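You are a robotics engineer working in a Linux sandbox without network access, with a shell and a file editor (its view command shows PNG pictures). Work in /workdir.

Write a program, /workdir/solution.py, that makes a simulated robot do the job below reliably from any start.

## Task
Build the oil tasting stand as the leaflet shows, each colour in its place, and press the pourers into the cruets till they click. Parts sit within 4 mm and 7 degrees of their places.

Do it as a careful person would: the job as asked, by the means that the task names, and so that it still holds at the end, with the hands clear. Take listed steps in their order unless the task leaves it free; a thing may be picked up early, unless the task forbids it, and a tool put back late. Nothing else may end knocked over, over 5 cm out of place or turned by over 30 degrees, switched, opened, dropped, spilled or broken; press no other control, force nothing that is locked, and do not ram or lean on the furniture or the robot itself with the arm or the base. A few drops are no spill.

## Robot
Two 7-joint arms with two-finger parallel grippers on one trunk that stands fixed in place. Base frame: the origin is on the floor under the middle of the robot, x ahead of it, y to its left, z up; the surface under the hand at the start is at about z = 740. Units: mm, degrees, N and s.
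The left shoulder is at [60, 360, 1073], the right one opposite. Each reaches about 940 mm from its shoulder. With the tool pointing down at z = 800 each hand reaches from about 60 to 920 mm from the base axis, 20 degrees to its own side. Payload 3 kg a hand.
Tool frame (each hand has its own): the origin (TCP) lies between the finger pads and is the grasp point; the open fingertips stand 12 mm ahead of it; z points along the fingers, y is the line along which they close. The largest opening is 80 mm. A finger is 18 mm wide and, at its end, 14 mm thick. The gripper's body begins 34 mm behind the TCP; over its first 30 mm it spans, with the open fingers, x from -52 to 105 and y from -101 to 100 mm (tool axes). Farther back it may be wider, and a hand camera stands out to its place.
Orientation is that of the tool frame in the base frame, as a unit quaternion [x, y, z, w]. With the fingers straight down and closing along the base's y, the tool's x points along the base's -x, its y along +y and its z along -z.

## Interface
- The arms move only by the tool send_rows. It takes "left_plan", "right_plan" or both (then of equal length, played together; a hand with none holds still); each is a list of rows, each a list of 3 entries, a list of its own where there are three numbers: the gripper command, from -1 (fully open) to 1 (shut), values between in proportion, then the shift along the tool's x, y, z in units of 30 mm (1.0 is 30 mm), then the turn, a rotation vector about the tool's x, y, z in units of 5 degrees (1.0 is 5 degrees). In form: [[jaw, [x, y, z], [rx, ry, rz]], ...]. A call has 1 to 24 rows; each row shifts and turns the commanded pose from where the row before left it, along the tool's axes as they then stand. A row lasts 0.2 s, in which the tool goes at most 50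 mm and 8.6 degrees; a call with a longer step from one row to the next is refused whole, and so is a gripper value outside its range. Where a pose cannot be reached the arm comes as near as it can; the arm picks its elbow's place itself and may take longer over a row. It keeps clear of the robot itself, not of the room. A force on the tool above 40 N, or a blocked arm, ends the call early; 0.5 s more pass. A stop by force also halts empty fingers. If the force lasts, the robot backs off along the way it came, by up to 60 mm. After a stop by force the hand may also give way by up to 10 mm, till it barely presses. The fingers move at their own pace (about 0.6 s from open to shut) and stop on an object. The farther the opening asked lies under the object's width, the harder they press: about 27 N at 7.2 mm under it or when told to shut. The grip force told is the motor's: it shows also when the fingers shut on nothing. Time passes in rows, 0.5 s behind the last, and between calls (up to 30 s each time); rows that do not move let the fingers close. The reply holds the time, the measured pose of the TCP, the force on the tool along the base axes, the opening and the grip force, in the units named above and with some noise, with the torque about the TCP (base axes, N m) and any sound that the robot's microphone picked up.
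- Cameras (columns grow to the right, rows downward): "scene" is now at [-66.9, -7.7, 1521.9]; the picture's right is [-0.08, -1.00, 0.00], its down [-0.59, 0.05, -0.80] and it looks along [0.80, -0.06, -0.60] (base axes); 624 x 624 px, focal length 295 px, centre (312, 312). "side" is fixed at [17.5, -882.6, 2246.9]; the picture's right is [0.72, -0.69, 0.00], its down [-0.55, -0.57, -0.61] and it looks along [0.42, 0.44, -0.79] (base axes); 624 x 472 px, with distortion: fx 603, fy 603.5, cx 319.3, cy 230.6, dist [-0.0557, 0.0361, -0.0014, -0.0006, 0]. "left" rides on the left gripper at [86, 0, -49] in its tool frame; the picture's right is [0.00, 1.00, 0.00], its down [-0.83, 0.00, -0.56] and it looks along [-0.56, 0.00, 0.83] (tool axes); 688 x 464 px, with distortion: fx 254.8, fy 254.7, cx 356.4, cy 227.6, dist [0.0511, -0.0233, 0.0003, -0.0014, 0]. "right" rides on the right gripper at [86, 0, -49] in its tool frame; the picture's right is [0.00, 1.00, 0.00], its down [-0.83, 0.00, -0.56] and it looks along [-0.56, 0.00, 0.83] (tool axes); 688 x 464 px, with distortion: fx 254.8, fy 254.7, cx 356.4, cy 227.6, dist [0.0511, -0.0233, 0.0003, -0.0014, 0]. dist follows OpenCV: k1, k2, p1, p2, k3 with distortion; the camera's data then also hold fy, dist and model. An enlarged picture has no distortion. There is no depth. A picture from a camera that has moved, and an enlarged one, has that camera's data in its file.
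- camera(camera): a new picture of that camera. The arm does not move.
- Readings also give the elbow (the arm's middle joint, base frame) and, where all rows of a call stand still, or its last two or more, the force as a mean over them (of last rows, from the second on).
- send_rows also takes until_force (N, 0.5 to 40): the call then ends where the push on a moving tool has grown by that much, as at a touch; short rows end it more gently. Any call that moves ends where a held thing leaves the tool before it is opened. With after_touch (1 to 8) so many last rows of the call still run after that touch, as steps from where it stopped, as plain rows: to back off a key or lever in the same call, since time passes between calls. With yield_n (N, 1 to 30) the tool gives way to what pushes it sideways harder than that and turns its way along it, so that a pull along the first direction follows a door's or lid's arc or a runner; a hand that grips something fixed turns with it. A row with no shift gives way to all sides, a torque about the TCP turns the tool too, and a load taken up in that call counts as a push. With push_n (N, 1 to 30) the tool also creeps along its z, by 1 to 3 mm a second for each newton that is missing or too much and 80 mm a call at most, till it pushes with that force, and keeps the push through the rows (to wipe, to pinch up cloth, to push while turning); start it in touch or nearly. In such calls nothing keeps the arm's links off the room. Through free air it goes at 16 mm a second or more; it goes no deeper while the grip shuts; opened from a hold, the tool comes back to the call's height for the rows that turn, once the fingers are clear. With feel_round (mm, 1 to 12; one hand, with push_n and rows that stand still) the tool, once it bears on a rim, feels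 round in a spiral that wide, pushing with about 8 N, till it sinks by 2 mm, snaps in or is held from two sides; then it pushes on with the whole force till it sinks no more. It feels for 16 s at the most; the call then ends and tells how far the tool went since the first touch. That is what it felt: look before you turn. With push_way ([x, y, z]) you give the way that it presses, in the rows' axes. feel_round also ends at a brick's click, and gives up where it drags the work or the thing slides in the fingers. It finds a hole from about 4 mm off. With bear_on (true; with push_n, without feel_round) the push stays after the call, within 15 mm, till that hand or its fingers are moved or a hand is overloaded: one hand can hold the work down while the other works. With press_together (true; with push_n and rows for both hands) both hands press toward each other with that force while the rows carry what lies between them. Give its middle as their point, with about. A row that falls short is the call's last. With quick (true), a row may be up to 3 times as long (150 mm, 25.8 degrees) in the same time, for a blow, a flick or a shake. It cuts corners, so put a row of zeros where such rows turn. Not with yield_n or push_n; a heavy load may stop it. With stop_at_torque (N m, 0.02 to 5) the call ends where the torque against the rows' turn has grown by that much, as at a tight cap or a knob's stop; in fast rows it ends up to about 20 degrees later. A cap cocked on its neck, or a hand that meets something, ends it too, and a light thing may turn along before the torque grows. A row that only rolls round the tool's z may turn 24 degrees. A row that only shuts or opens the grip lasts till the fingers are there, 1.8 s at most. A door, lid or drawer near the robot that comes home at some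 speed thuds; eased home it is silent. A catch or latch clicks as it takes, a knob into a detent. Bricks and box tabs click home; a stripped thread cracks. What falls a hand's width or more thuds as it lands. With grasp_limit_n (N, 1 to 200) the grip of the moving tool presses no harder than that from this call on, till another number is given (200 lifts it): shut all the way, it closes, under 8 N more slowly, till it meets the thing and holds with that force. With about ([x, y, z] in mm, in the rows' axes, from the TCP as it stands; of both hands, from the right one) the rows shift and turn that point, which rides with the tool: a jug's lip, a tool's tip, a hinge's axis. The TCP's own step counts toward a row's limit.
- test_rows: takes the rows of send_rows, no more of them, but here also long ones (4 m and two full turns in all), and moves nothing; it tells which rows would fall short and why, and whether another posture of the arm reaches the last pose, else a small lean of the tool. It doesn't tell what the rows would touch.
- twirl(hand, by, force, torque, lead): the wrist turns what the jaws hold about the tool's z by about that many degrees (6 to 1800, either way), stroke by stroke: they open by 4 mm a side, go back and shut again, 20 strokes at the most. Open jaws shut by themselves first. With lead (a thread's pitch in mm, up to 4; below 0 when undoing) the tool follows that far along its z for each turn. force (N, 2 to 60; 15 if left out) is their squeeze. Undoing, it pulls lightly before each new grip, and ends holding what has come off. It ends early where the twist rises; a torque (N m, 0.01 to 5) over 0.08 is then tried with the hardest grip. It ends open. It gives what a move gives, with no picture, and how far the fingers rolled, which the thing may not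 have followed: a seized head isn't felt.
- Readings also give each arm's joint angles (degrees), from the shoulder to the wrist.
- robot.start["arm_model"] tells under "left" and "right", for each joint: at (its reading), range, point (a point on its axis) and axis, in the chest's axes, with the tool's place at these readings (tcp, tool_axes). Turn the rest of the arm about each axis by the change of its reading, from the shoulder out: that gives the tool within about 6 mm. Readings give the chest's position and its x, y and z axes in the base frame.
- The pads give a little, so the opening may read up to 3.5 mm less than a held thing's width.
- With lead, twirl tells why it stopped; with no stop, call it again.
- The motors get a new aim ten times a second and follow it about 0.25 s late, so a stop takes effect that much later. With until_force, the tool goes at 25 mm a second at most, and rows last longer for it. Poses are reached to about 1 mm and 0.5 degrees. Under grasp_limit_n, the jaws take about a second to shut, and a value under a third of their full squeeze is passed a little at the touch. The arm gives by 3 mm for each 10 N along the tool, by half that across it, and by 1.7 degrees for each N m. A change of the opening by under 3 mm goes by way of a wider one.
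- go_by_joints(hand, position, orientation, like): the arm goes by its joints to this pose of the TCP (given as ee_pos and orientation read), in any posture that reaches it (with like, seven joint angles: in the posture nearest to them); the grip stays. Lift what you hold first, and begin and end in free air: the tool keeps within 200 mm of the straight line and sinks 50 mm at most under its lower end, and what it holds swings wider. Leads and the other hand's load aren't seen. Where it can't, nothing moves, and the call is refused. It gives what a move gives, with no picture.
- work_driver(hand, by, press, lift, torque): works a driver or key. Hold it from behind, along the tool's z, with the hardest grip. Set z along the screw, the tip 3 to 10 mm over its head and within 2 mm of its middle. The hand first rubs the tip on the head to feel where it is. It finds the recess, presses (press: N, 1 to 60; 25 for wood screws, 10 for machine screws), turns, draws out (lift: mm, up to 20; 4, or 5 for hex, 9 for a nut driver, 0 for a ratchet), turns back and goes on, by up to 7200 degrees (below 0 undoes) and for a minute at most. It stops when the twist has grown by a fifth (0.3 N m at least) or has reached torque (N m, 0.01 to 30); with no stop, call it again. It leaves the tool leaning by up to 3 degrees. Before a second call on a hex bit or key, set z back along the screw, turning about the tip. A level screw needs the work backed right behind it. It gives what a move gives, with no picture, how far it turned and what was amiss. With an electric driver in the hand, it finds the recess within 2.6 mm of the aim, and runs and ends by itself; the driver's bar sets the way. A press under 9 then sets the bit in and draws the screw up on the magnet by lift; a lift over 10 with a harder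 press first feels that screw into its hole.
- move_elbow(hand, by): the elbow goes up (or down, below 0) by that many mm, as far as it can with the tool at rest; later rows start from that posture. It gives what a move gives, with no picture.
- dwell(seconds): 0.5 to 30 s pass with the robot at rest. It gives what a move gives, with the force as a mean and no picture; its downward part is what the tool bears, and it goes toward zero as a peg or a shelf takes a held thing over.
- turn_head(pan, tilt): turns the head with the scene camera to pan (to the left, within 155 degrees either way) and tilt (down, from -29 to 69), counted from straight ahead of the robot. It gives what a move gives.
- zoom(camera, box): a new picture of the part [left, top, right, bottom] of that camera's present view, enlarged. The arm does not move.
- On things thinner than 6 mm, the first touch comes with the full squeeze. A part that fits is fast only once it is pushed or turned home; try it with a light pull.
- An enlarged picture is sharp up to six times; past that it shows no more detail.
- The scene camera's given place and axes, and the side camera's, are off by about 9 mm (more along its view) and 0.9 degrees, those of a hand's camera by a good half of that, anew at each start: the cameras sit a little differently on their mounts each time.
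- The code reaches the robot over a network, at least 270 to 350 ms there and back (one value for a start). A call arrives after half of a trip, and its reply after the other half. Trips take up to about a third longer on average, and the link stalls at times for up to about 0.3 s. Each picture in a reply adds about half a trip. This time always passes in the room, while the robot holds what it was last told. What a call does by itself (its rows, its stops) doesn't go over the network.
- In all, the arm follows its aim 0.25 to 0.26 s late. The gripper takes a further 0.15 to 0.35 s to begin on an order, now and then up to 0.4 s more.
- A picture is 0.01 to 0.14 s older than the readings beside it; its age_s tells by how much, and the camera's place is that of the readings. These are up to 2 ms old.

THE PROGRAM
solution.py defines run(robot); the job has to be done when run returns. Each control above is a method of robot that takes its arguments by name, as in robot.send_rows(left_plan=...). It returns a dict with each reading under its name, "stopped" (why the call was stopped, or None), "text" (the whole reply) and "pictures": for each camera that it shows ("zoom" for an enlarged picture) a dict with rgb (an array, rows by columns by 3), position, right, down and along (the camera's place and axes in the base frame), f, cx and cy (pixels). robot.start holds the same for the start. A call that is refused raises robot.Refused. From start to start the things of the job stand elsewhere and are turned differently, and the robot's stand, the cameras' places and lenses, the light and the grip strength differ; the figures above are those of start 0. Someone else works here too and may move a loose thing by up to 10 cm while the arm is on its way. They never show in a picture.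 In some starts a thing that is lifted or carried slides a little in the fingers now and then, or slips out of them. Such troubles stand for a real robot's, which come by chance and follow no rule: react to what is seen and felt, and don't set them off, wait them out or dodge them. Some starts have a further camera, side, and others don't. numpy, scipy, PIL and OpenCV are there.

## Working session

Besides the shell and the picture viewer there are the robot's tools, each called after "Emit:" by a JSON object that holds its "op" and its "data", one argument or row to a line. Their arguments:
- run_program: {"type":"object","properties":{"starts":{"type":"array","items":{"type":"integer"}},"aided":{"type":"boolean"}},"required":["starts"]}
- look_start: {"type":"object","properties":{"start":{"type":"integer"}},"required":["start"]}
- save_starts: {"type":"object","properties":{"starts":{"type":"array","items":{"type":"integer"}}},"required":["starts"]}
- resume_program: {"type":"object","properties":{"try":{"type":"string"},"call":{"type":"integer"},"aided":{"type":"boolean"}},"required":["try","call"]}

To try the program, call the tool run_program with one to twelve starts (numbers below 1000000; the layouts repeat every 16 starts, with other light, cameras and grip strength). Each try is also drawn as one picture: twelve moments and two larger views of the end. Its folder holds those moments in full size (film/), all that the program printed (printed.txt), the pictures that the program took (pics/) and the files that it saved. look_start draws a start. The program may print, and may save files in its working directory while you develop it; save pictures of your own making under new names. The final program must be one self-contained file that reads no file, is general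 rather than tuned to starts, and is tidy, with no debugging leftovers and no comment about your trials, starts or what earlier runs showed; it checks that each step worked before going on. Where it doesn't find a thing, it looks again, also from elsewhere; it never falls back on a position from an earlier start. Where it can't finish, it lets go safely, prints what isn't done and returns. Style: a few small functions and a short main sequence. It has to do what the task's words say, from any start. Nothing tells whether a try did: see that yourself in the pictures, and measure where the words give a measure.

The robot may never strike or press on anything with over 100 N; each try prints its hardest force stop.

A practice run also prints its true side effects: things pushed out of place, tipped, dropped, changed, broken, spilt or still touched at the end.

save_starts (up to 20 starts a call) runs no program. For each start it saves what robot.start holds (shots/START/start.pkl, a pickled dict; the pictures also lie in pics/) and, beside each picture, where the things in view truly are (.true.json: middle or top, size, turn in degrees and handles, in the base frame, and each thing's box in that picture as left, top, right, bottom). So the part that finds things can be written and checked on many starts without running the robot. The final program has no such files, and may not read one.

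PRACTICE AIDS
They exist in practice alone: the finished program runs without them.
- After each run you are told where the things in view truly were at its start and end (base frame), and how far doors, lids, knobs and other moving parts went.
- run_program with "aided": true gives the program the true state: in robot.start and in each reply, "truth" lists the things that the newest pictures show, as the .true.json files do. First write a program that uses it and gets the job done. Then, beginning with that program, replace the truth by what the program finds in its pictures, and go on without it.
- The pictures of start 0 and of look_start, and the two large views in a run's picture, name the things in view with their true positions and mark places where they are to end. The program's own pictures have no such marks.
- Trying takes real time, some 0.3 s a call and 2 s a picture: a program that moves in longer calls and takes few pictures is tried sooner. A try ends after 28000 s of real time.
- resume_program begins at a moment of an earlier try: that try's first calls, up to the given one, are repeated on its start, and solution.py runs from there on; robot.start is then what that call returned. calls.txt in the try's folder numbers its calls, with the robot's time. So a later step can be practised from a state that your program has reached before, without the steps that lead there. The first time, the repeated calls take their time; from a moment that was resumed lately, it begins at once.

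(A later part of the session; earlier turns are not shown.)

```bash
cd /workdir; cat src/a_geometry.py src/b0_camera.py
```

```text
"""Builds the oil tasting stand in the order of its leaflet. Lengths in mm, angles in degrees."""
import contextlib
import functools
import itertools
from collections import namedtuple
from dataclasses import dataclass

import cv2
import numpy as np
from scipy.optimize import least_squares
from scipy.spatial import ConvexHull
from scipy.spatial.distance import cdist
from scipy.spatial.transform import Rotation


class Trouble(Exception):
    """A step went wrong; the text says how."""


# ---------------------------------------------------------------- poses (4 x 4 matrices)

def shift(x=0.0, y=0.0, z=0.0):
    pose = np.eye(4)
    pose[:3, 3] = x, y, z
    return pose


def turn(x=0.0, y=0.0, z=0.0):
    pose = np.eye(4)
    pose[:3, :3] = cv2.Rodrigues(np.radians([x, y, z], dtype=float))[0]
    return pose


def nudge(six):
    return shift(*six[:3]) @ turn(*six[3:])


def inv(pose):
    return np.linalg.inv(pose)


def apply(pose, points):
    return points @ pose[:3, :3].T + pose[:3, 3]


def rotvec(pose):
    return Rotation.from_matrix(pose[:3, :3]).as_rotvec(degrees=True)


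def heading(pose):
    """Which way a pose faces, told by its y axis, which stays level when it tips over."""
    return np.degrees(np.arctan2(-pose[0, 1], pose[1, 1]))


def lean(pose):
    return np.degrees(np.arccos(np.clip(pose[2, 2], -1, 1)))


def fallen(pose):
    return lean(pose) > 1


def wrap(angle, period=360):
    return (angle + period / 2) % period - period / 2


def distance(a, b):
    return np.linalg.norm(a[:3, 3] - b[:3, 3])


def angle(a, b):
    return np.linalg.norm(rotvec(inv(a) @ b))


def at_height(pose, z):
    return shift(z=z - pose[2, 3]) @ pose


def between(a, b, step):
    """Evenly spaced poses from a (left out) to b."""
    spin = rotvec(inv(a) @ b)
    count = int(np.ceil(max(distance(a, b) / step, angle(a, b) / 7.5, 1)))
    return [shift(*(b - a)[:3, 3] * t) @ a @ turn(*spin * t) for t in np.arange(1, count + 1) / count]


def attitude(azimuth, pitch):
    """Fingers down, then pitched toward the azimuth; the camera rides on the far side."""
    return turn(z=azimuth) @ turn(y=-pitch) @ turn(x=180)


# ---------------------------------------------------------------- shapes
# A solid is convex: a stack of level rings. A thing's origin is the middle of its foot,
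# with x pointing away from the person who faces it.

def circle(radius, z, x=0.0, y=0.0):
    a = np.linspace(0, 2 * np.pi, 48, endpoint=False)
    return np.c_[x + radius * np.cos(a), y + radius * np.sin(a), np.full(len(a), z)]


def oblong(depth, width, z, x=0.0, y=0.0, bevel=0.01):
    a, b = depth / 2, width / 2
    half = [(a, bevel - b), (a, b - bevel), (a - bevel, b), (bevel - a, b)]
    return np.array([(x + s * u, y + s * v, z) for s in (1, -1) for u, v in half])


def turned(*profile, x=0.0):
    return np.array([circle(radius, z, x) for radius, z in profile])


def block(depth, width, low, high, bevel=0.01, x=0.0, y=0.0):
    return np.array([oblong(depth, width, z, x, y, bevel) for z in (low, high)])


def resample(ring, step):
    """Points at even steps round a closed polygon, and the side that each lies on."""
    sides = np.roll(ring, -1, 0) - ring
    lengths = np.linalg.norm(sides, axis=1)
    ends = np.cumsum(lengths)
    count = max(int(ends[-1] / step), 1)
    at = (np.arange(count) + 0.5) * ends[-1] / count
    side = np.minimum(np.searchsorted(ends, at), len(ring) - 1)
    share = 1 - (ends[side] - at) / np.maximum(lengths[side], 1e-9)
    return side, share


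def on_ring(ring, side, share):
    return ring[side] + share[:, None] * (ring[(side + 1) % len(ring)] - ring[side])


def unit(vectors):
    return vectors / np.maximum(np.linalg.norm(vectors, axis=-1, keepdims=True), 1e-9)


def corners_of(boxes):
    picks = np.array(list(itertools.product((0, 1), repeat=3)))
    return np.where(picks, boxes[:, None, 1], boxes[:, None, 0]).reshape(-1, 3)


def box_distances(boxes, points):
    """How far each point lies from the nearest of the boxes; below 0 inside."""
    beyond = np.maximum(boxes[:, None, 0] - points, points - boxes[:, None, 1])
    return (np.linalg.norm(np.maximum(beyond, 0), axis=2) + np.minimum(beyond.max(2), 0)).min(0)


def edges_of(solid, step):
    """Points along a solid's edges, each with the edge's direction and the normals of its two faces."""
    along, rising = np.roll(solid, -1, 1) - solid, solid[1:] - solid[:-1]
    cap = np.broadcast_to((0.0, 0.0, 1.0), solid[:1].shape)
    faces = np.concatenate([-cap, unit(np.cross(along[1:] + along[:-1], rising)), cap])
    rows = []
    for level, ring in enumerate(solid):
        side, share = resample(ring, step)
        rows.append(np.stack([on_ring(ring, side, share), along[level, side], *faces[level:level + 2, side]], 1))
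    for level, up in enumerate(rising):
        count = round(np.linalg.norm(up, axis=1).mean() / step)
        rows += [np.stack([solid[level] + up * (k + 0.5) / count, up, faces[level + 1],
                           np.roll(faces[level + 1], 1, 0)], 1) for k in range(count)]
    return np.concatenate(rows)


class Shape:
    """Solids, and the rims of the holes in their top faces."""

    def __init__(self, solids, rims=(), step=2.0):
        self.corners = np.concatenate([solid.reshape(-1, 3) for solid in solids])
        self.height = self.corners[:, 2].max()
        self.boxes = np.array([(solid.min((0, 1)), solid.max((0, 1))) for solid in solids])
        self.hulls = [np.unique(ConvexHull(solid.reshape(-1, 3)).equations.round(3), axis=0) for solid in solids]
        self.edges = np.concatenate([edges_of(solid, step) for solid in solids]
                                    + [edges_of(rim[None], step) * [[1], [1], [0], [0]] for rim in rims])
        rings = [low + (high - low) * t for solid in solids for low, high in zip(solid, solid[1:])
                 for t in np.linspace(1, 0, int(np.abs(high - low).max() / 6) + 1, endpoint=False)]
        self.skin = np.concatenate([on_ring(ring, *resample(ring, 6)) for ring in rings])
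        cloud = np.random.default_rng(0).uniform(self.corners.min(0), self.corners.max(0), (2000, 3))
        inside = np.any([(cloud @ hull[:, :3].T + hull[:, 3] < -2).all(1) for hull in self.hulls], axis=0)
        self.core, self.middle = cloud[inside][:40], (self.corners.min(0) + self.corners.max(0)) / 2

    def lowest(self, pose):
        return (self.corners @ pose[2, :3]).min() + pose[2, 3]

    def resting(self, pose, level):
        """The pose, raised or lowered till the shape rests on the level."""
        return shift(z=level - self.lowest(pose)) @ pose

    def hides(self, eye, points, grown):
        """Which points this shape, grown by a margin, hides from the eye."""
        hidden = np.zeros(len(points), bool)
        for hull in self.hulls:
            start, end = hull[:, :3] @ eye + hull[:, 3] - grown, points @ hull[:, :3].T + hull[:, 3] - grown
            crossing = start / (start - end + 1e-12)
            enters, leaves = np.where(end < start, crossing, 0).max(1), np.where(end < start, 1, crossing).min(1)
            hidden |= np.maximum(enters, 0) < np.minimum(leaves, 1)
        return hidden

    def outline(self, eye):
        """The points on the edges that show to the eye, and the edges' directions."""
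        points, along, one, other = self.edges.transpose(1, 0, 2)
        facing = [((eye - points) * normal).sum(1) >= 0 for normal in (one, other)]
        shown = np.flatnonzero((facing[0] != facing[1]) | (facing[0] & ((one * other).sum(1) < 0.75)))
        shown = shown[~self.hides(eye, points[shown], -0.3)]
        return points[shown], unit(along[shown])


# ---------------------------------------------------------------- the kit

COLOURS = "yellow", "green", "red", "blue"
LANES = (102, 34, -34, -102)                # left to right, on the board
BOARD_TOP, SEAT_DEPTH = 24.0, 14.0
SEAT = BOARD_TOP - SEAT_DEPTH
BOARD_EDGE = BOARD_TOP - 1.5                # edges are bevelled; the shapes give them where they show
BOARD = Shape([block(188, 360, 2, BOARD_EDGE)],
              [oblong(7.2, 45.2, BOARD_EDGE, -80, y) for y in LANES]
              + [circle(24.9, BOARD_EDGE, -34, y) for y in LANES]
              + [oblong(25, 25, BOARD_EDGE, 36, y) for y in (156, -156)] + [oblong(14.8, 25, BOARD_EDGE, 79)], 4.0)
TILE = Shape([block(5.6, 42.8, 0, 39.3)])
DISH = Shape([turned((22.5, 0), (24, 1.5), (24, 28.2), (22.8, 28.7))], [circle(20.4, 28.7)])
POST = Shape([block(24, 24, 0, 63.6, 0.5), turned((4, 62), (4, 81), (2.8, 83), (1, 84))])
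RAIL = Shape([block(57, 344, 0, 8.7)],
             [circle(23.3, 8.7, 0, y) for y in LANES] + [circle(4.8, 8.7, 0, y) for y in (156, -156)], 4.0)
CRUET = Shape([turned((20.7, 0), (21.7, 1), (21.7, 74), (19.3, 84), (9, 101)), turned((11.9, 88), (11.9, 113.3))],
              [circle(7.1, 113.3)])
POURER = Shape([turned((6, -13), (6, 1)), turned((11.1, 0), (11.1, 12.3)), turned((4.4, 11), (2.1, 44))], step=1.5)
SIGN = Shape([block(14, 24, 0, 179, 0.8), block(8, 130, 177, 221)])
# The leaflet leans back; its origin is under the middle of the row of discs in its plan of the stand.
LEAFLET = Shape([np.array([oblong(4, 424, 0, -15, 101), oblong(4, 424, 264, 135, 101)])], step=50.0)
DISC_HEIGHT, DISC_SIZE, DISC_PITCH = 30.8, 17.0, 25.1

ANY_WAY, END_TO_END, UPRIGHT, LYING = range(-180, 180, 15), (90, -90), np.eye(4), turn(y=90)


@dataclass(eq=False)
class Grip:
    """A way to hold a part that stands, or that lies with its top ahead."""
    at: tuple                               # where the fingertips' lowest edge comes to
    width: float                            # the part's width there
    opening: float                          # the fingers' opening on their way to it
    azimuths: tuple = (0,)                  # the ways that the hand may face
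    spins: tuple = (0,)                     # by how much the part may be turned about its axis when it is put
    pitches: tuple = range(0, 60, 5)
    cost: float = 0                         # how much is against this grip
    tip: float = 0                          # how far it tips the part to reach it
    firm: bool = True                       # whether it will do for building the part in
    lying: bool = False
    edge_on: bool = False                   # whether the hand's camera then sees the part edge on
    slant: float = 50                       # how far its frame may lean

    @property
    def frame(self):
        """The frame, on the part, that the grip is given in."""
        return inv(LYING) if self.lying else UPRIGHT

    def hands(self, pitch):
        """The hand's poses on the part."""
        tips = 12 * np.cos(np.radians(pitch)) + 9 * abs(np.sin(np.radians(pitch)))
        return [self.frame @ shift(*self.at) @ shift(z=tips) @ attitude(azimuth, pitch) for azimuth in self.azimuths]

    def releases(self, goal):
        """The ways in which the part may be turned from a goal when it is let go there."""
        if not self.firm and self.lying != fallen(goal):
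            return []
        return [UPRIGHT] if fallen(goal) else [turn(z=spin) for spin in self.spins]


class Pinch(Grip):
    """A grip on the faces of a tile that stands on an edge or a corner. To lie down, the tile is let go leaning."""
    frame = None

    def __init__(self, askew):
        frame = shift(*TILE.middle) @ turn(x=askew)
        half = apply(inv(frame), TILE.corners)[:, 2].max()
        super().__init__((0, 0, 2 * half - 20), 6, 30, END_TO_END, pitches=range(-20, 25, 10), cost=3, firm=False, slant=30)
        self.frame = frame @ shift(z=-half)

    def releases(self, goal):
        return [self.frame @ turn(y=-70) @ inv(self.frame) if fallen(goal) else UPRIGHT]


@dataclass(eq=False)
class Kind:
    """A kind of part."""
    name: str
    shape: Shape
    seats: list                             # its places on the board
    grips: list = ()
    falls: list = ()                        # the attitudes in which it may end when it drops
    rests: list = ()                        # those in which it may be set aside
    colour: str = None                      # None: that of its lane
    yaws: range = None                      # how it may be turned as it stands ready; None: it is round
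    stands: float = 0                       # how high it stands ready
    rack: Shape = None                      # and in what
    host: "Kind" = None                     # what takes it in at its seat
    entry: float = SEAT_DEPTH               # and how deep
    loose_fit: bool = False                 # whether it has play enough there to end out of place


def seats(x, ys, z):
    return [shift(x, y, z) for y in ys]


def attitudes(tilts, rolls=(0,), yaws=ANY_WAY):
    return [turn(z=yaw) @ turn(x=roll) @ turn(y=tilt) for tilt in tilts for roll in rolls for yaw in yaws]


def righting_grips(at, width, spins=(0,)):
    """Grips that stand a fallen part up again."""
    return [Grip(at, width, width + more, (0,), spins, (-30, -25, -20), cost, lying=True)
            for more, cost in ((18, 0), (8, 3))]


def shifting_grips(at, width, azimuths=(0, 180)):
    """Grips that move a fallen part as it lies."""
    return [Grip(at, width, width + more, azimuths, (0,), range(-30, 61, 5), cost, firm=False, lying=True)
            for more, cost in ((18, 0), (8, 3))]


LAID_DOWN = attitudes([90], yaws=ANY_WAY[::2])
ON_A_CORNER = [leaning @ turn(x=45) for leaning in attitudes((0, 20, 40, 60))]
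BASE = Kind("board", BOARD, [UPRIGHT], colour="walnut", yaws=range(-21, 22, 3))
TILES = Kind("tile", TILE, seats(-80, LANES, SEAT),
             [Grip((0, 0, 19), 44, 58), Grip((0, 0, 26), 44, 54, cost=2), *righting_grips((34, 0, -4), 44),
              *shifting_grips((20, 0, -4), 44), *shifting_grips((20, 0, -4), 40, END_TO_END),
              *map(Pinch, range(0, 360, 45))],
             attitudes((0, 15, 30, 50, 70, 90), (-25, 0, 25)) + ON_A_CORNER, LAID_DOWN,
             yaws=range(-45, 46, 15), stands=5, rack=Shape([block(54, 58, -5, 12)]), host=BASE)
DISHES = Kind("dish", DISH, seats(-34, LANES, SEAT),
              [Grip((0, 0, 17), 47, 66, ANY_WAY, ANY_WAY), Grip((0, 0, 17), 47, 55, ANY_WAY, ANY_WAY, cost=3),
               *righting_grips((22, 0, -6), 47), *shifting_grips((14, 0, -6), 47),
               *shifting_grips((14, 0, -6), 30, END_TO_END)],
              [UPRIGHT, *attitudes((15, 30, 50, 70, 90))],
              [UPRIGHT, *attitudes([20], yaws=ANY_WAY[::2]), *LAID_DOWN], host=BASE)
POSTS = Kind("post", POST, seats(36, (156, -156), SEAT),
             [Grip((0, 0, 42), 24, 44, (0, 90, -90)), Grip((0, 0, 68), 8, 28, ANY_WAY, cost=2, firm=False),
              *righting_grips((50, 0, -6), 24, (0, 90, -90)), *shifting_grips((20, 0, -4), 24),
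              *shifting_grips((50, 0, -4), 24), *shifting_grips((74, 0, -5), 8),
              *shifting_grips((32, 0, 5), 64, END_TO_END)],
             attitudes((0, 20, 45, 70, 90, 110), (-30, 0, 30)), attitudes([0], yaws=(0, 20, -20)) + LAID_DOWN,
             "oak", range(-45, 45, 10), host=BASE)
RAILS = Kind("rail", RAIL, seats(36, [0], SEAT + 65.5),
             [Grip((-1.5, 0, -5), 24, 46), Grip((-1.5, -68, -5), 24, 46, cost=4)],
             attitudes(range(-30, 31, 15), range(-15, 16, 5), range(-20, 21, 4)), [],
             "oak", range(-16, 17, 2), 12, host=BASE, entry=20)
CRUETS = Kind("cruet", CRUET, seats(36, LANES, BOARD_TOP),
              [Grip((0, 0, 99), 24, 46, ANY_WAY, ANY_WAY), *righting_grips((102, 0, -6), 24, ANY_WAY),
               *shifting_grips((45, 0, -6), 43)],
              [UPRIGHT, *attitudes(range(15, 120, 15))], [UPRIGHT, *LAID_DOWN], host=BASE, entry=60, loose_fit=True)
POURERS = Kind("pourer", POURER, seats(36, LANES, BOARD_TOP + 115),
               [Grip((0, 0, 3), 22, 40, ANY_WAY, ANY_WAY, range(0, 45, 5)), *righting_grips((11, 0, -6), 22, ANY_WAY),
                *shifting_grips((6, 0, -5), 22, (0, 180, 30, -30, 150, -150)), *shifting_grips((25, 0, -4), 8),
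                *shifting_grips((-11, 0, -4), 12), *shifting_grips((16, 0, -5), 58, END_TO_END)],
               [UPRIGHT, *attitudes((25, 50, 75, 90, 105))], LAID_DOWN,
               "steel", None, 18, Shape([block(36, 36, -18, -2)]), CRUETS, 13)
SIGNS = Kind("sign", SIGN, seats(79, [0], SEAT),
             [Grip((0, side * 10, 190), 8, 32 + 5 * tip, [side * 90], (0,), range(-25, 10, 5), 2 * tip, tip, edge_on=True)
              for side in (1, -1) for tip in (0, 2, 3, 4, 6, 8, 9)]
             + righting_grips((150, 0, -6), 24) + shifting_grips((140, 0, -6), 24),
             attitudes((-6, 0, 6), (-6, 0, 6), (-15, 0, 15)) + attitudes((80, 90, 100), yaws=range(0, 360, 8)), LAID_DOWN,
             "slate", range(-45, 46, 15), 5, Shape([block(44, 54, -5, 20)]), BASE)
STEPS = TILES, DISHES, POSTS, RAILS, CRUETS, POURERS, SIGNS


@dataclass(eq=False)
class Thing:
    """Something on the table. A part has a kind; once it is built in, it also has the number of its seat."""
    shape: Shape
    pose: np.ndarray = None
    colour: str = None
    kind: Kind = None
    seat: int = None
    last: np.ndarray = None                 # where it was before it went missing

    def lose(self):
        self.pose, self.last = None, self.pose

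    def __str__(self):
        return f"{self.colour} {self.kind.name}"


# ---------------------------------------------------------------- cameras

def camera_pose(picture):
    pose = shift(*picture["position"])
    pose[:3, :3] = Rotation.from_matrix(np.c_[picture["right"], picture["down"], picture["along"]]).as_matrix()
    return pose


class Camera:
    """A camera on the head or on a hand, and how far it sits off its given place."""

    def __init__(self, robot, name, picture, arm=None):
        self.robot, self.name, self.arm = robot, name, arm
        self.error, self.white = np.eye(4), None
        self.mount = inv(arm.pose) @ camera_pose(picture) if arm else camera_pose(picture)
        self.f, self.centre = picture["f"], np.array([picture["cx"], picture["cy"]])
        self.size = np.array(picture["rgb"].shape[1::-1])

    def look(self, points=None, margin=0.0):
        """A picture, enlarged to hold the points with a margin round them."""
        low, high = np.zeros(2), self.size
        if points is not None:
            seen = apply(inv((self.arm.pose @ self.mount if self.arm else self.mount) @ self.error), points)
            depth = np.maximum(seen[:, 2:], 20)
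            pixels, border = seen[:, :2] / depth * self.f + self.centre, margin / depth * self.f
            low, high = (pixels - border).min(0), (pixels + border).max(0)
        span = self.size * np.clip(((high - low) / self.size).max(), 1 / 6, 1)
        low = np.clip((low + high - span) / 2, 0, self.size - span)
        reply = self.robot.zoom(camera=self.name, box=[int(v) for v in (*low, *low + span)])
        return View(reply["pictures"]["zoom"], self)
```

```bash
cd /workdir; cat src/b1_view.py
```

```text
# ---------------------------------------------------------------- seeing

HUES = {"yellow": (38, 64, 0.25), "green": (85, 175, 0.13), "red": (-25, 11, 0.3), "blue": (205, 245, 0.2),
        "oak": (22, 37, 0.3), "walnut": (9, 26, 0.18)}      # least hue, most hue, least saturation
FAINT_EDGE = 0.015
TILE_PRINT = np.array([(3, y, z) for y in range(-16, 17) for z in range(23, 31)], float)
TABLE = np.array([(x, y) for x in range(480, 1040, 3) for y in range(-640, 640, 3)], float)


def sample(image, pixels):
    flat = pixels.reshape(-1, 2).astype(np.float32)
    padded = np.resize(flat, (len(flat) // 1024 + 1, 1024, 2))
    values = cv2.remap(image, padded, None, cv2.INTER_LINEAR)
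    return values.reshape(-1, *image.shape[2:])[:len(flat)].reshape(*pixels.shape[:-1], *image.shape[2:])


class View:
    """A picture, and the geometry that goes with it."""

    def __init__(self, picture, camera):
        self.camera, self.given = camera, camera_pose(picture)
        self.f, self.centre = picture["f"], np.array([picture["cx"], picture["cy"]]) - 0.5
        self.size = np.array(picture["rgb"].shape[1::-1])
        rgb = cv2.GaussianBlur(picture["rgb"].astype(np.float32), (0, 0), 1.0)
        if camera.white is None:
            grey = rgb[rgb.min(2) > 0.65 * rgb.max(2)]
            camera.white = np.median(grey[grey.sum(1) > np.median(grey.sum(1))], axis=0)
        self.rgb = rgb / camera.white
        light = 8 * (cv2.blur(self.rgb.mean(2), (7, 7))[..., None] + 0.2)
        dx, dy = cv2.Sobel(self.rgb, -1, 1, 0) / light, cv2.Sobel(self.rgb, -1, 0, 1) / light
        self.slopes = np.dstack([(dx * dx).mean(2), (dy * dy).mean(2), (dx * dy).mean(2)])
        xx, yy, xy = cv2.split(self.slopes)
        self.grain = {0: np.dstack([xx - yy, 2 * xy]) / (xx + yy + FAINT_EDGE ** 2)[..., None]}
        self.hand, self.covers = camera.arm.hand() if camera.arm else [], {}

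    @property
    def eye(self):
        return self.given @ self.camera.error

    def project(self, points, eye=None):
        seen = apply(inv(self.eye if eye is None else eye), points)
        return seen[..., :2] / np.maximum(seen[..., 2:], 1) * self.f + self.centre

    def scale(self, point):
        """Pixels to the mm at a point."""
        return self.f / max(apply(inv(self.eye), point)[2], 40)

    def shows(self, points, others):
        """Which points lie in the picture, and not behind the hand or the other things."""
        pixels = self.project(points)
        shown = ((pixels > 3) & (pixels < self.size - 4)).all(1)
        for other in [*self.hand, *others]:
            key = other.shape, other.pose.tobytes()
            if key not in self.covers:
                covered = self.project(apply(other.pose, other.shape.corners))
                self.covers[key] = covered.min(0) - 8, covered.max(0) + 8, inv(other.pose)
            low, high, back = self.covers[key]
            near = shown & ((pixels > low) & (pixels < high)).all(1)
            if near.any():
                shown[near] = ~other.shape.hides(apply(back, self.eye[:3, 3]), apply(back, points[near]), 1.0)
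        return shown

    def outline(self, shape, pose, others):
        """The shape's points that should show as edges, their pixels, and the directions across them."""
        points, along = shape.outline(apply(inv(pose), self.eye[:3, 3]))
        pixels = self.project(apply(pose, points))
        steps = self.project(apply(pose, points + along * 0.1)) - pixels
        depths = apply(inv(self.eye) @ pose, points)[:, 2]
        lengths = np.linalg.norm(steps, axis=1) * depths * self.shows(apply(pose, points), others)
        even = np.diff(np.floor(np.cumsum(lengths) / max(lengths.max(initial=0), 1e-9)), prepend=0) > 0
        return points[even], pixels[even], unit(steps[even])[:, ::-1] * (1, -1)

    def match(self, shape, pose, others, reach):
        """The outline's points, the directions across it, the edges met that way, and how plain they are."""
        points, pixels, across = self.outline(shape, pose, others)
        span = max(reach * self.scale(pose[:3, 3]), 1.5)
        steps = np.arange(-np.ceil(span) - 1, np.ceil(span) + 1.1, 0.5)
        xx, yy, xy = sample(self.slopes, pixels[:, None] + across[:, None] * steps[:, None]).transpose(2, 0, 1)
        a, b = across.T[:, :, None]
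        strength = np.sqrt(np.maximum((a * a - b * b) * (xx - yy) + 4 * a * b * xy, 0))
        before, at, after = strength[:, :-2], strength[:, 1:-1], strength[:, 2:]
        worth = (at >= before) * (at > after) * at / (at + FAINT_EDGE) * np.exp(-0.5 * (steps[1:-1] / span) ** 2)
        best = np.arange(len(points)), worth.argmax(1)
        between_steps = (before - after)[best] / np.minimum((before - 2 * at + after)[best], -1e-9) / 4
        offset = steps[1:-1][best[1]] + np.clip(between_steps, -0.5, 0.5)
        plain = (worth[best] > 0) * at[best] ** 2 / (at[best] ** 2 + FAINT_EDGE ** 2)
        return points, across, pixels + across * offset[:, None], plain

    def misfit(self, match, pose, eye=None):
        """How far each matched point lies from its edge, in shares of what is to be expected."""
        points, across, edges, _ = match
        expected = max(0.25 * self.scale(pose[:3, 3]), 0.4)
        return ((self.project(apply(pose, points), eye) - edges) * across).sum(1) / expected

    def support(self, shape, pose, others=()):
        """The share of the outline that the picture bears out."""
        match = self.match(shape, pose, others, 1.0)
        return (match[3] * np.exp(-(self.misfit(match, pose) / 3) ** 2)).sum() / (len(match[3]) + 10)

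    def mask(self, colour):
        hue, saturation, value = cv2.split(cv2.cvtColor(self.rgb, cv2.COLOR_RGB2HSV))
        if colour == "slate":
            return np.maximum((saturation < 0.4) & (value < 0.45), self.mask("oak"))
        if colour == "steel":
            glinting = cv2.blur(np.linalg.norm(self.grain[0], axis=2), (7, 7)) > 0.3
            return ((saturation < 0.25) & glinting).astype(np.float32)
        low, high, least = HUES[colour]
        return (((hue - low) % 360 < high - low) & (saturation > least)).astype(np.float32)

    def likeness(self, shape, poses, others, blur):
        """For poses close to the first one: how well the outline lies on edges that run its way."""
        points, _, across = self.outline(shape, poses[0], others)
        every = slice(None, None, len(points) // 150 + 1)
        sigma = np.ceil(2 * blur * self.scale(poses[0, :3, 3])) / 2
        if sigma not in self.grain:
            self.grain[sigma] = cv2.GaussianBlur(self.grain[0], (0, 0), sigma)
        a, b = across[every].T
        met = sample(self.grain[sigma], self.project(placed(poses, points[every])))
        return (met * np.c_[a * a - b * b, 2 * a * b]).sum((1, 2)) / (len(a) + 10)


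def placed(poses, points):
    return points @ poses[:, :3, :3].transpose(0, 2, 1) + poses[:, None, :3, 3]


def soften(misfit, weight):
    return np.sign(misfit) * np.sqrt(weight * np.log1p(misfit ** 2))


def best(scored):
    return max(scored, key=lambda one: one[0], default=(0.0, None))


def settle(view, shape, pose, play, others=(), pivot=None):
    """Fits a pose to the edges. The play tells how far it may be off along and about the pivot's axes."""
    pivot, play = pose if pivot is None else pivot, np.array(play, float)
    rest, level = inv(pivot) @ pose, shape.lowest(pose)

    def moved(shares):
        new = pivot @ nudge(shares * play) @ rest
        return new if play[2] else shape.resting(new, level)

    count = min(int(6 * np.prod(1 + play / (1, 1, 1, 2, 2, 2))), 3000)
    tries = np.r_[np.zeros((1, 6)), np.random.default_rng(0).uniform(-1, 1, (count, 6))]
    scores = view.likeness(shape, np.array([moved(t) for t in tries]), others, 0.7)
    shares = tries[(scores * (1 - 0.15 * (tries[:, play > 0] ** 2).mean(1))).argmax()]
    for reach in (2.0, 1.2, 0.8, 0.8):
        match = view.match(shape, moved(shares), others, reach)
        shares = least_squares(lambda s: np.r_[soften(view.misfit(match, moved(s)), match[3]), 2 * s],
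                               shares, max_nfev=12).x
    return moved(shares)


def likeliest(view, shape, cases, others=(), pivot=None):
    """Settles each case, a pose with its play and the doubt in it. Returns the best support, and that fit."""
    fits = [(settle(view, shape, pose, play, others, pivot), doubt) for pose, play, doubt in cases]
    return best((view.support(shape, fit, others) - doubt, fit) for fit, doubt in fits)


def racked(kind, pose):
    return [Thing(kind.rack, pose)] if kind.rack and not fallen(pose) else []


def around(pose, radius):
    return TABLE[np.linalg.norm(TABLE - pose[:2, 3], axis=1) < radius]


def showing(views, shape, pose, others):
    """The views that show a shape, weighted by how well; in all the weights come to nearly 1."""
    shares = {view: view.shows(apply(pose, shape.core), others).mean() for view in views}
    worths = {view: share * min(view.scale(pose[:3, 3]), 2 if view.hand else 0.7)
              for view, share in shares.items() if share > 0.2}
    return {view: worth / (sum(worths.values()) + 0.05) for view, worth in worths.items()}


def colour_masks(views, colour, others):
    """Where each view shows a colour that the other things do not account for."""
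    masks = {view: view.mask(colour) for view in views}
    for view, twin in itertools.product(views, others):
        for box in twin.shape.boxes if twin.colour == colour else []:
            corners = apply(twin.pose, corners_of(box[None]))
            cv2.fillConvexPoly(masks[view], cv2.convexHull(view.project(corners).astype(np.int32)), 0)
    return masks


def guesses(masks, kind, stances, area, others):
    """The few poses, of all stances at all spots of the area, that would best explain the pictures."""
    shape, scored = kind.shape, {}
    blobs = {view: cv2.dilate(mask, np.ones((7, 7))) for view, mask in masks.items()}

    @functools.cache
    def coloured_spots(z):
        spots = np.c_[area, np.full(len(area), z)]
        spots = spots[sum(sample(blob, view.project(spots)) for view, blob in blobs.items()) > 0]
        for other in others:
            spots = spots[box_distances(other.shape.boxes, apply(inv(other.pose), spots)) > 0]
        return spots[:, :2]

    for stance in stances:
        middle = apply(stance, shape.middle)
        spots = coloured_spots(round(middle[2] / 3) * 3)
        poses = np.tile(stance, (len(spots), 1, 1))
        poses[:, :2, 3] += spots - middle[:2]
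        covers = {view: sample(mask, view.project(placed(poses, shape.core))).mean(1) for view, mask in masks.items()}
        most = np.max(list(covers.values()), axis=0)
        order = np.argsort(-most)[:(most > 0.3).sum()]
        patches = (spots[order] // 40) @ (100, 1)
        for patch in list(dict.fromkeys(patches))[:max(500 // len(stances), 3)]:
            near = order[patches == patch]
            beside, scores = [*others, *racked(kind, poses[near[0]])], np.zeros(len(near))
            for view, weight in showing(masks, shape, poses[near[0]], beside).items():
                scores += weight * view.likeness(shape, poses[near], beside, 1.3) * covers[view][near] ** 0.5
            scored[scores.max()] = poses[near[scores.argmax()]]
    return [scored[score] for score in sorted(scored, reverse=True)[:6]]


def fitted(view, kind, pose, others, play):
    """The pose of a part that stands or lies near the given one, fitted to a view. Only a close view tells a height."""
    if not fallen(pose):
        return settle(view, kind.shape, pose, (play, play, 0, 0, 0, kind.yaws.step * play / 6 if kind.yaws else 0), others)
    swing = min(1000 / np.ptp(kind.shape.corners, axis=0).max(), 10)
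    rock = swing if kind.yaws else 0
    pivot = shift(*apply(pose, kind.shape.middle)) @ turn(z=heading(pose))
    cases = [(pose, (play, play, 0, 0, 0, swing), 0), (pose, (play, play, 0, rock, swing, swing), 0.1)]
    pose = likeliest(view, kind.shape, cases, others, pivot)[1]
    cases = [(pose, (2, 2, 0, 0, 0, 2), 0), (pose, (play, play, 5, rock / 2, swing / 2, swing / 2), 0.08)]
    return likeliest(view, kind.shape, cases[:1 + (distance(view.eye, pose) < 220)], others, pivot)[1]


def judge(masks, kind, pose, others, play=3.0):
    """How plainly the pictures show a part near a pose, by its edges and its colour, and where exactly."""
    beside, fits = [*others, *racked(kind, pose)], [(0.0, pose)]
    for view, weight in showing(masks, kind.shape, pose, beside).items():
        fit = fitted(view, kind, pose, beside, play)
        core = apply(fit, kind.shape.core)
        filled = sample(masks[view], view.project(core))[view.shows(core, beside)]
        coloured = min(2.5 * filled.sum() / (len(filled) + 1), 1)
        fits.append((weight * view.support(kind.shape, fit, beside) * coloured, fit))
    return sum(quality for quality, _ in fits), best(fits)[1]


def find(masks, kind, stances, area, others=()):
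    """How plainly the pictures show a part in one of the stances, somewhere in the area, and its pose."""
    return best(judge(masks, kind, pose, others) for pose in guesses(masks, kind, stances, area, others))


def by_its_print(views, pose, others):
    """A dropped tile's pose with its top at the edge that the print is near. Both faces bear the print."""
    middle, inks = shift(*TILE.middle), np.zeros(4)
    quarters = [middle @ turn(x=by) @ inv(middle) for by in (0, 90, 180, 270)]
    for view, weight in showing(views, TILE, pose, others).items():
        fit = fitted(view, TILES, pose, others, 3)
        facing = unit(apply(inv(fit @ middle), view.eye[:3, 3]))[0]
        for index, quarter in enumerate(quarters):
            points = apply(fit @ quarter, TILE_PRINT * (np.sign(facing), 1, 1))
            slopes = np.sqrt(sample(view.slopes, view.project(points))[view.shows(points, others), :2].sum(1))
            inks[index] += weight * max(abs(facing) - 0.2, 0) * slopes.sum() / (len(slopes) + 20)
    LOG('ink', None, inks * 1000, None, None)
    pose = TILE.resting(pose @ quarters[(inks * (1.2, 1, 1, 1)).argmax()], TILE.lowest(pose))
    return pose @ turn(z=180) if abs(pose[2, 0]) < 0.5 and pose[0, 0] < 0 else pose


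def sight_board(view, levels, yaws, area):
    """The board's pose as a view has it whose camera may sit well off its given place, and the support for it."""
    stances = [shift(z=level) @ turn(z=yaw) for level in levels for yaw in yaws]
    poses = guesses({view: view.mask(BASE.colour)}, BASE, stances, area, ())
    return likeliest(view, BOARD, [(pose, (4, 4, 6, 0.7, 0.7, 0.7), 0) for pose in poses])


def calibrate(sightings):
    """From views of the board, each with its rough pose: its true pose, and how the cameras sit on their mounts."""
    cameras = list({view.camera: None for view, _ in sightings})
    matches = [(view, view.match(BOARD, seen, (), 0.8)) for view, seen in sightings]
    spreads = np.array([(5, 5, 5, 0.5, 0.5, 0.5) if camera.arm else (9, 9, 12, 0.9, 0.9, 0.9) for camera in cameras])

    def unpack(values):
        board = shift(*sightings[-1][1][:3, 3] + values[:3]) @ turn(z=heading(sightings[-1][1]) + values[3])
        return board, dict(zip(cameras, map(nudge, values[4:].reshape(-1, 6) * spreads)))

    def misfits(values):
        board, errors = unpack(values)
        return np.concatenate([view.misfit(match, board, view.given @ errors[view.camera]) * match[3]
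                               for view, match in matches] + [values[4:]])

    rough = least_squares(misfits, np.zeros(4 + spreads.size), loss="soft_l1").x
    board, errors = unpack(least_squares(misfits, rough, loss="cauchy").x)
    for camera in cameras:
        camera.error = errors[camera]
    return board


def read_leaflet(view, table):
    """The colours from left to right in the leaflet's plan, and the leaflet's pose; None if the plan is not seen."""
    discs, dark = [], (view.rgb.max(2) < 0.75).astype(np.float32)
    for colour in COLOURS:
        _, _, boxes, middles = cv2.connectedComponentsWithStats(view.mask(colour).astype(np.uint8))
        discs.append([])
        for (*_, width, height, area), middle in zip(boxes[1:], middles[1:]):
            ray = view.eye[:3, :3] @ np.r_[(middle - view.centre) / view.f, 1]
            place = view.eye[:3, 3] + ray * (table + DISC_HEIGHT - view.eye[2, 3]) / ray[2]
            size = DISC_SIZE * view.scale(place)
            rim = sample(dark, middle + circle(0.75 * size, 0)[:, :2]).mean()
            if 0.7 < width / size < 1.35 and area > 0.65 * width * height > 0.3 * size ** 2 and rim > 0.7:
                discs[-1].append((colour, place))
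    for row in itertools.product(*discs):
        colours, places = zip(*sorted(row, key=lambda disc: -disc[1][1]))
        across = (places[0] - places[3]) / 3
        if abs(np.linalg.norm(across) - DISC_PITCH) < 2 and np.abs(np.diff(places, axis=0) + across).max() < 3:
            middle = np.mean(places, axis=0)
            return colours, shift(*middle[:2], table) @ turn(z=np.degrees(np.arctan2(-across[0], across[1])))
    return None
```

```bash
cd /workdir; cat src/c_plan.py src/d_arm.py
```

```text
# ---------------------------------------------------------------- room for the hand

HAND_BOXES = np.array([
    [(-22, -102, -50), (22, 102, -34)], [(-32, -104, -98), (32, 104, -50)],      # palm
    [(-52, -16, -82), (-28, 16, -40)], [(-48, -92, -160), (48, 92, -98)],        # its back, flange
    [(72, -15, -72), (105, 15, -34)], [(30, -7, -84), (75, 7, -58)]], float)     # camera, its stalk
FINGER_BOXES = np.array([[(-9, 0, -7), (9, 14, 12)], [(-10, 8, -15), (10, 20, -7)],
                         [(-11, 6, -34), (11, 26.5, -15)]], float)
FINGER = Shape([block(*(high - low)[:2], low[2], high[2], y=(low + high)[1] / 2) for low, high in FINGER_BOXES])
PALM = Shape([block(44, 204, -50, -34)], step=50.0)
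GROUND = np.array([[(-230, -900, -40), (600, 900, 2)], [(-95, -181, 0), (95, 181, 26)]], float)     # table, board
WRIST_BACK, WRIST_OFFSET, WRIST_RADIUS = 207.0, 88.0, 55.0
UPPER_ARM, FOREARM, ARM_LENGTH = 326.6, 392.8, 714.0
SIDESTEPS = (-70, 0), (-50, 60), (-50, -60), (0, 80), (0, -80)


def finger_boxes(gap):
    one = FINGER_BOXES + (0, gap / 2, 0)
    return np.concatenate([one, np.sort(one * (1, -1, 1), axis=1)])


def headroom(bench, pose, points):
    """How far the points, given in the frame of a pose, stay from the table and the board."""
    return box_distances(GROUND, apply(inv(bench.board.pose) @ pose, points)).min()


def wrist_balls(arm, pose):
    """Middles of the balls that the wrist may fill, in the tool's frame. It juts out roughly toward the elbow."""
    elbow, joint = arm.shoulder, np.array([(WRIST_OFFSET, y, -WRIST_BACK) for y in (0, -70, 70)])
    for _ in range(3):
        x, y, _ = apply(inv(pose), elbow)
        jut = np.degrees(np.arctan2(y, x))
        span = apply(pose @ turn(z=jut), joint[0]) - arm.shoulder
        length = np.linalg.norm(span)
        lift = np.arcsin(span[2] / length) + np.arccos(
            np.clip((UPPER_ARM ** 2 + length ** 2 - FOREARM ** 2) / (2 * UPPER_ARM * length), -1, 1))
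        elbow = arm.shoulder + UPPER_ARM * np.r_[np.cos(lift) * unit(span[:2]), np.sin(lift)]
    easing = np.clip((-45 - (wrap(arm.outward * jut + 45) - 45)) * 0.6, -50, 50) * arm.outward
    return np.concatenate([apply(turn(z=jut + swing), joint) for swing in (0, easing)] + [[(0, 0, -WRIST_BACK)]])


def clearance(bench, arm, poses, gap, obstacles):
    """The least distance of a hand at these poses, and of its load, from the ground and the obstacles' points."""
    boxes, least = np.concatenate([HAND_BOXES, finger_boxes(gap)]), 99.0
    for pose in poses:
        points, balls = apply(inv(pose), obstacles), wrist_balls(arm, pose)
        near = points[(np.abs(points - (25, 0, -70)) < (110, 135, 115)).all(1)]
        wrist = cdist(balls, points[points[:, 2] < -120]).min(initial=headroom(bench, pose, balls)) - WRIST_RADIUS
        least = box_distances(boxes, near).min(initial=min(least, wrist, headroom(bench, pose, corners_of(HAND_BOXES))))
        if arm.load:
            least = min(least, headroom(bench, pose @ arm.hold, arm.load.shape.corners))
            least = box_distances(arm.load.shape.boxes, apply(inv(arm.hold), points)).min(initial=least)
        if least < 0:
            break
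    return least


def roll(arm, pose):
    """How far a hand is turned, the way that its wrist goes farthest, from having its camera on the far side."""
    x, y = pose[:2, 3] - arm.shoulder[:2]
    return wrap(arm.outward * (heading(pose) + 180 - np.degrees(np.arctan2(y, x))) - 120) + 120


def strain(arm, pose):
    """How awkward a pose is for an arm; infinite where it is out of reach."""
    x, y, z = apply(inv(pose), arm.shoulder)
    stretch, rolled = np.hypot(np.hypot(x, y) - WRIST_OFFSET, z + WRIST_BACK), roll(arm, pose)
    if stretch > ARM_LENGTH or not -28 < rolled < 270:
        return np.inf
    outward = pose[:2, 3] - arm.shoulder[:2]
    forward = np.degrees(np.arcsin(pose[:2, 2] @ unit(outward)))
    cramped = max(forward - 25 - (np.linalg.norm(outward) - 480) / 10, 0)
    return max(stretch - 680, 0) / 8 + abs(rolled - 10) / 50 + max(-rolled - 10, rolled - 140, 0) / 20 + cramped / 8


def swing_round(arm, a, b):
    """The corner, if one is needed, that takes a hand from a to b the way round that its wrist allows."""
    by = arm.outward * (roll(arm, b) - roll(arm, a))
    by += wrap(heading(b) - heading(a) - by)
    pitch = np.degrees(np.arcsin([a[2, 0], b[2, 0]])).mean()
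    return [shift(*(a + b)[:3, 3] / 2) @ attitude(heading(a) + 180 + by / 2, pitch)] if abs(by) > 120 else []


def route(bench, arm, goal):
    """The corners of a free way to the goal: out of the tight place, across, and in again. A load is kept low."""
    def room(*corners):
        if any(strain(arm, corner) == np.inf for corner in corners[1:]):
            return -np.inf
        poses = sum((between(a, b, 15) for a, b in zip(corners, corners[1:])), [corners[0]])
        return clearance(bench, arm, poses, max(arm.opening, arm.gap), obstacles)

    def ways_out(end, z, sidesteps):
        top, needed = at_height(end, max(z, end[2, 3])), min(room(end) - 1, 10)
        ways = [[top]] + [[shift(*step) @ pose for pose in way] for step in sidesteps for way in ([top], [end, top])]
        return [way for way in ways if room(way[-1]) > 15 and room(end, *way) > needed][:3]

    obstacles = bench.obstacles(arm.load)
    heights = np.arange(min(arm.pose[2, 3], goal[2, 3]), bench.table + 420, 20)
    for sidesteps in ((), SIDESTEPS):
        for z in sorted(heights, key=lambda z: z < bench.table + 150 and not arm.load):
            for out, back in itertools.product(ways_out(arm.pose, z, sidesteps), ways_out(goal, z, sidesteps)):
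                middle = swing_round(arm, out[-1], back[-1])
                if room(out[-1], *middle, back[-1]) > 15:
                    return *out, *middle, *back[::-1], goal
    raise Trouble(f"the {arm.side} hand finds no free way")


# ---------------------------------------------------------------- the arms

WIDE_OPEN, SHUT = 80.0, 0.0
AT_EASE = [0, 20, 0, 105, 0, 45, -175]      # joint angles: the elbow up, the hand's camera on the far side


class Arm:
    """One arm: what it last read, its camera, and the part that it carries."""

    def __init__(self, robot, side):
        self.robot, self.side, self.outward = robot, side, 1 if side == "left" else -1
        chest = np.array(robot.start["chest position"])
        self.shoulder = chest + (60, 360 * self.outward, 0) @ np.array(robot.start["chest axes"])
        self.rest = shift(*self.shoulder + (660, 70 * self.outward, 30)) @ attitude(0, 10)
        self.opening, self.heard, self.load, self.hold = WIDE_OPEN, "", None, None
        self.read(robot.start)
        self.camera = Camera(robot, side, robot.start["pictures"][side], self)

    def read(self, reply):
        self.pose = shift(*reply[self.side + "_ee_pos"])
        self.pose[:3, :3] = Rotation.from_quat(reply[self.side + "_orientation"]).as_matrix()
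        self.gap, self.joints = reply[self.side + "_finger_gap"], reply[self.side + "_joint angles"]
        self.heard += reply.get("heard") or ""
        if self.load:
            self.load.pose = self.pose @ self.hold

    def carry(self, part, pose):
        """Notes that the part lies in the fingers, at this pose."""
        self.load, self.hold, part.pose = part, inv(self.pose) @ pose, pose

    def hand(self):
        fingers = [Thing(FINGER, self.pose @ turn(z=half) @ shift(y=self.gap / 2)) for half in (0, 180)]
        return [Thing(PALM, self.pose), *fingers]

    def rows(self, poses):
        steps = [inv(a) @ b for a, b in zip([self.pose, *poses], poses)]
        return [[1 - 2 * self.opening / WIDE_OPEN, (step[:3, 3] / 30).tolist(), (rotvec(step) / 5).tolist()]
                for step in steps]

    def reaches(self, *goals):
        """Whether the arm could take the hand through the goals."""
        poses = [pose for a, b in zip((self.pose, *goals), goals) for pose in (*swing_round(self, a, b), b)]
        return "fall short" not in self.robot.test_rows(**{self.side + "_plan": self.rows(poses)})["text"]

    def play(self, poses, **options):
        """Sends the hand through the poses. Returns why it stopped early, or None."""
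        rows = self.rows(poses)
        for first in range(0, len(rows), 24):
            reply = self.robot.send_rows(**{self.side + "_plan": rows[first:first + 24]}, **options)
            self.read(reply)
            if self.load and self.gap < 3:
                lost, self.load = self.load, None
                lost.lose()
                raise Trouble(f"the {lost} is no longer in the fingers")
            if reply["stopped"]:
                return reply["stopped"]
        return None

    def go(self, *goals):
        """Moves through free air by way of the goals, and comes to rest at the last."""
        for _ in range(3):
            legs = [between(a, b, 25 if self.load else 40) + [b] for a, b in zip((self.pose, *goals), goals)]
            stopped = self.play(sum(legs, []) + [goals[-1]])
            if stopped:
                raise Trouble(f"the {self.side} arm was stopped: {stopped}")
            goals = goals[-1:]
            if distance(self.pose, goals[0]) < 2 and angle(self.pose, goals[0]) < 0.9:
                return
        if distance(self.pose, goals[0]) > 6 or angle(self.pose, goals[0]) > 3:
            raise Trouble(f"the {self.side} arm falls short")

    def unwind(self):
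        """From high in the air, goes to rest in an easy posture."""
        orientation = Rotation.from_matrix(self.rest[:3, :3]).as_quat().tolist()
        with contextlib.suppress(self.robot.Refused):
            self.read(self.robot.go_by_joints(hand=self.side, position=self.rest[:3, 3].tolist(),
                                              orientation=orientation, like=AT_EASE))
        self.go(*swing_round(self, self.pose, self.rest), self.rest)

    def slide(self, by, step, **options):
        """Shifts the hand in a straight line. Returns why it stopped early, or None."""
        goal = shift(*by) @ self.pose
        return self.play(between(self.pose, goal, step) + [goal], **options)

    def press(self, force, rows, **options):
        """Pushes straight down."""
        self.play([self.pose] * rows, push_n=force, push_way=(-self.pose[2, :3]).tolist(), **options)

    def grip(self, opening):
        self.opening = min(opening, WIDE_OPEN)
        if opening > SHUT:
            self.load = None
        self.play([self.pose])
```

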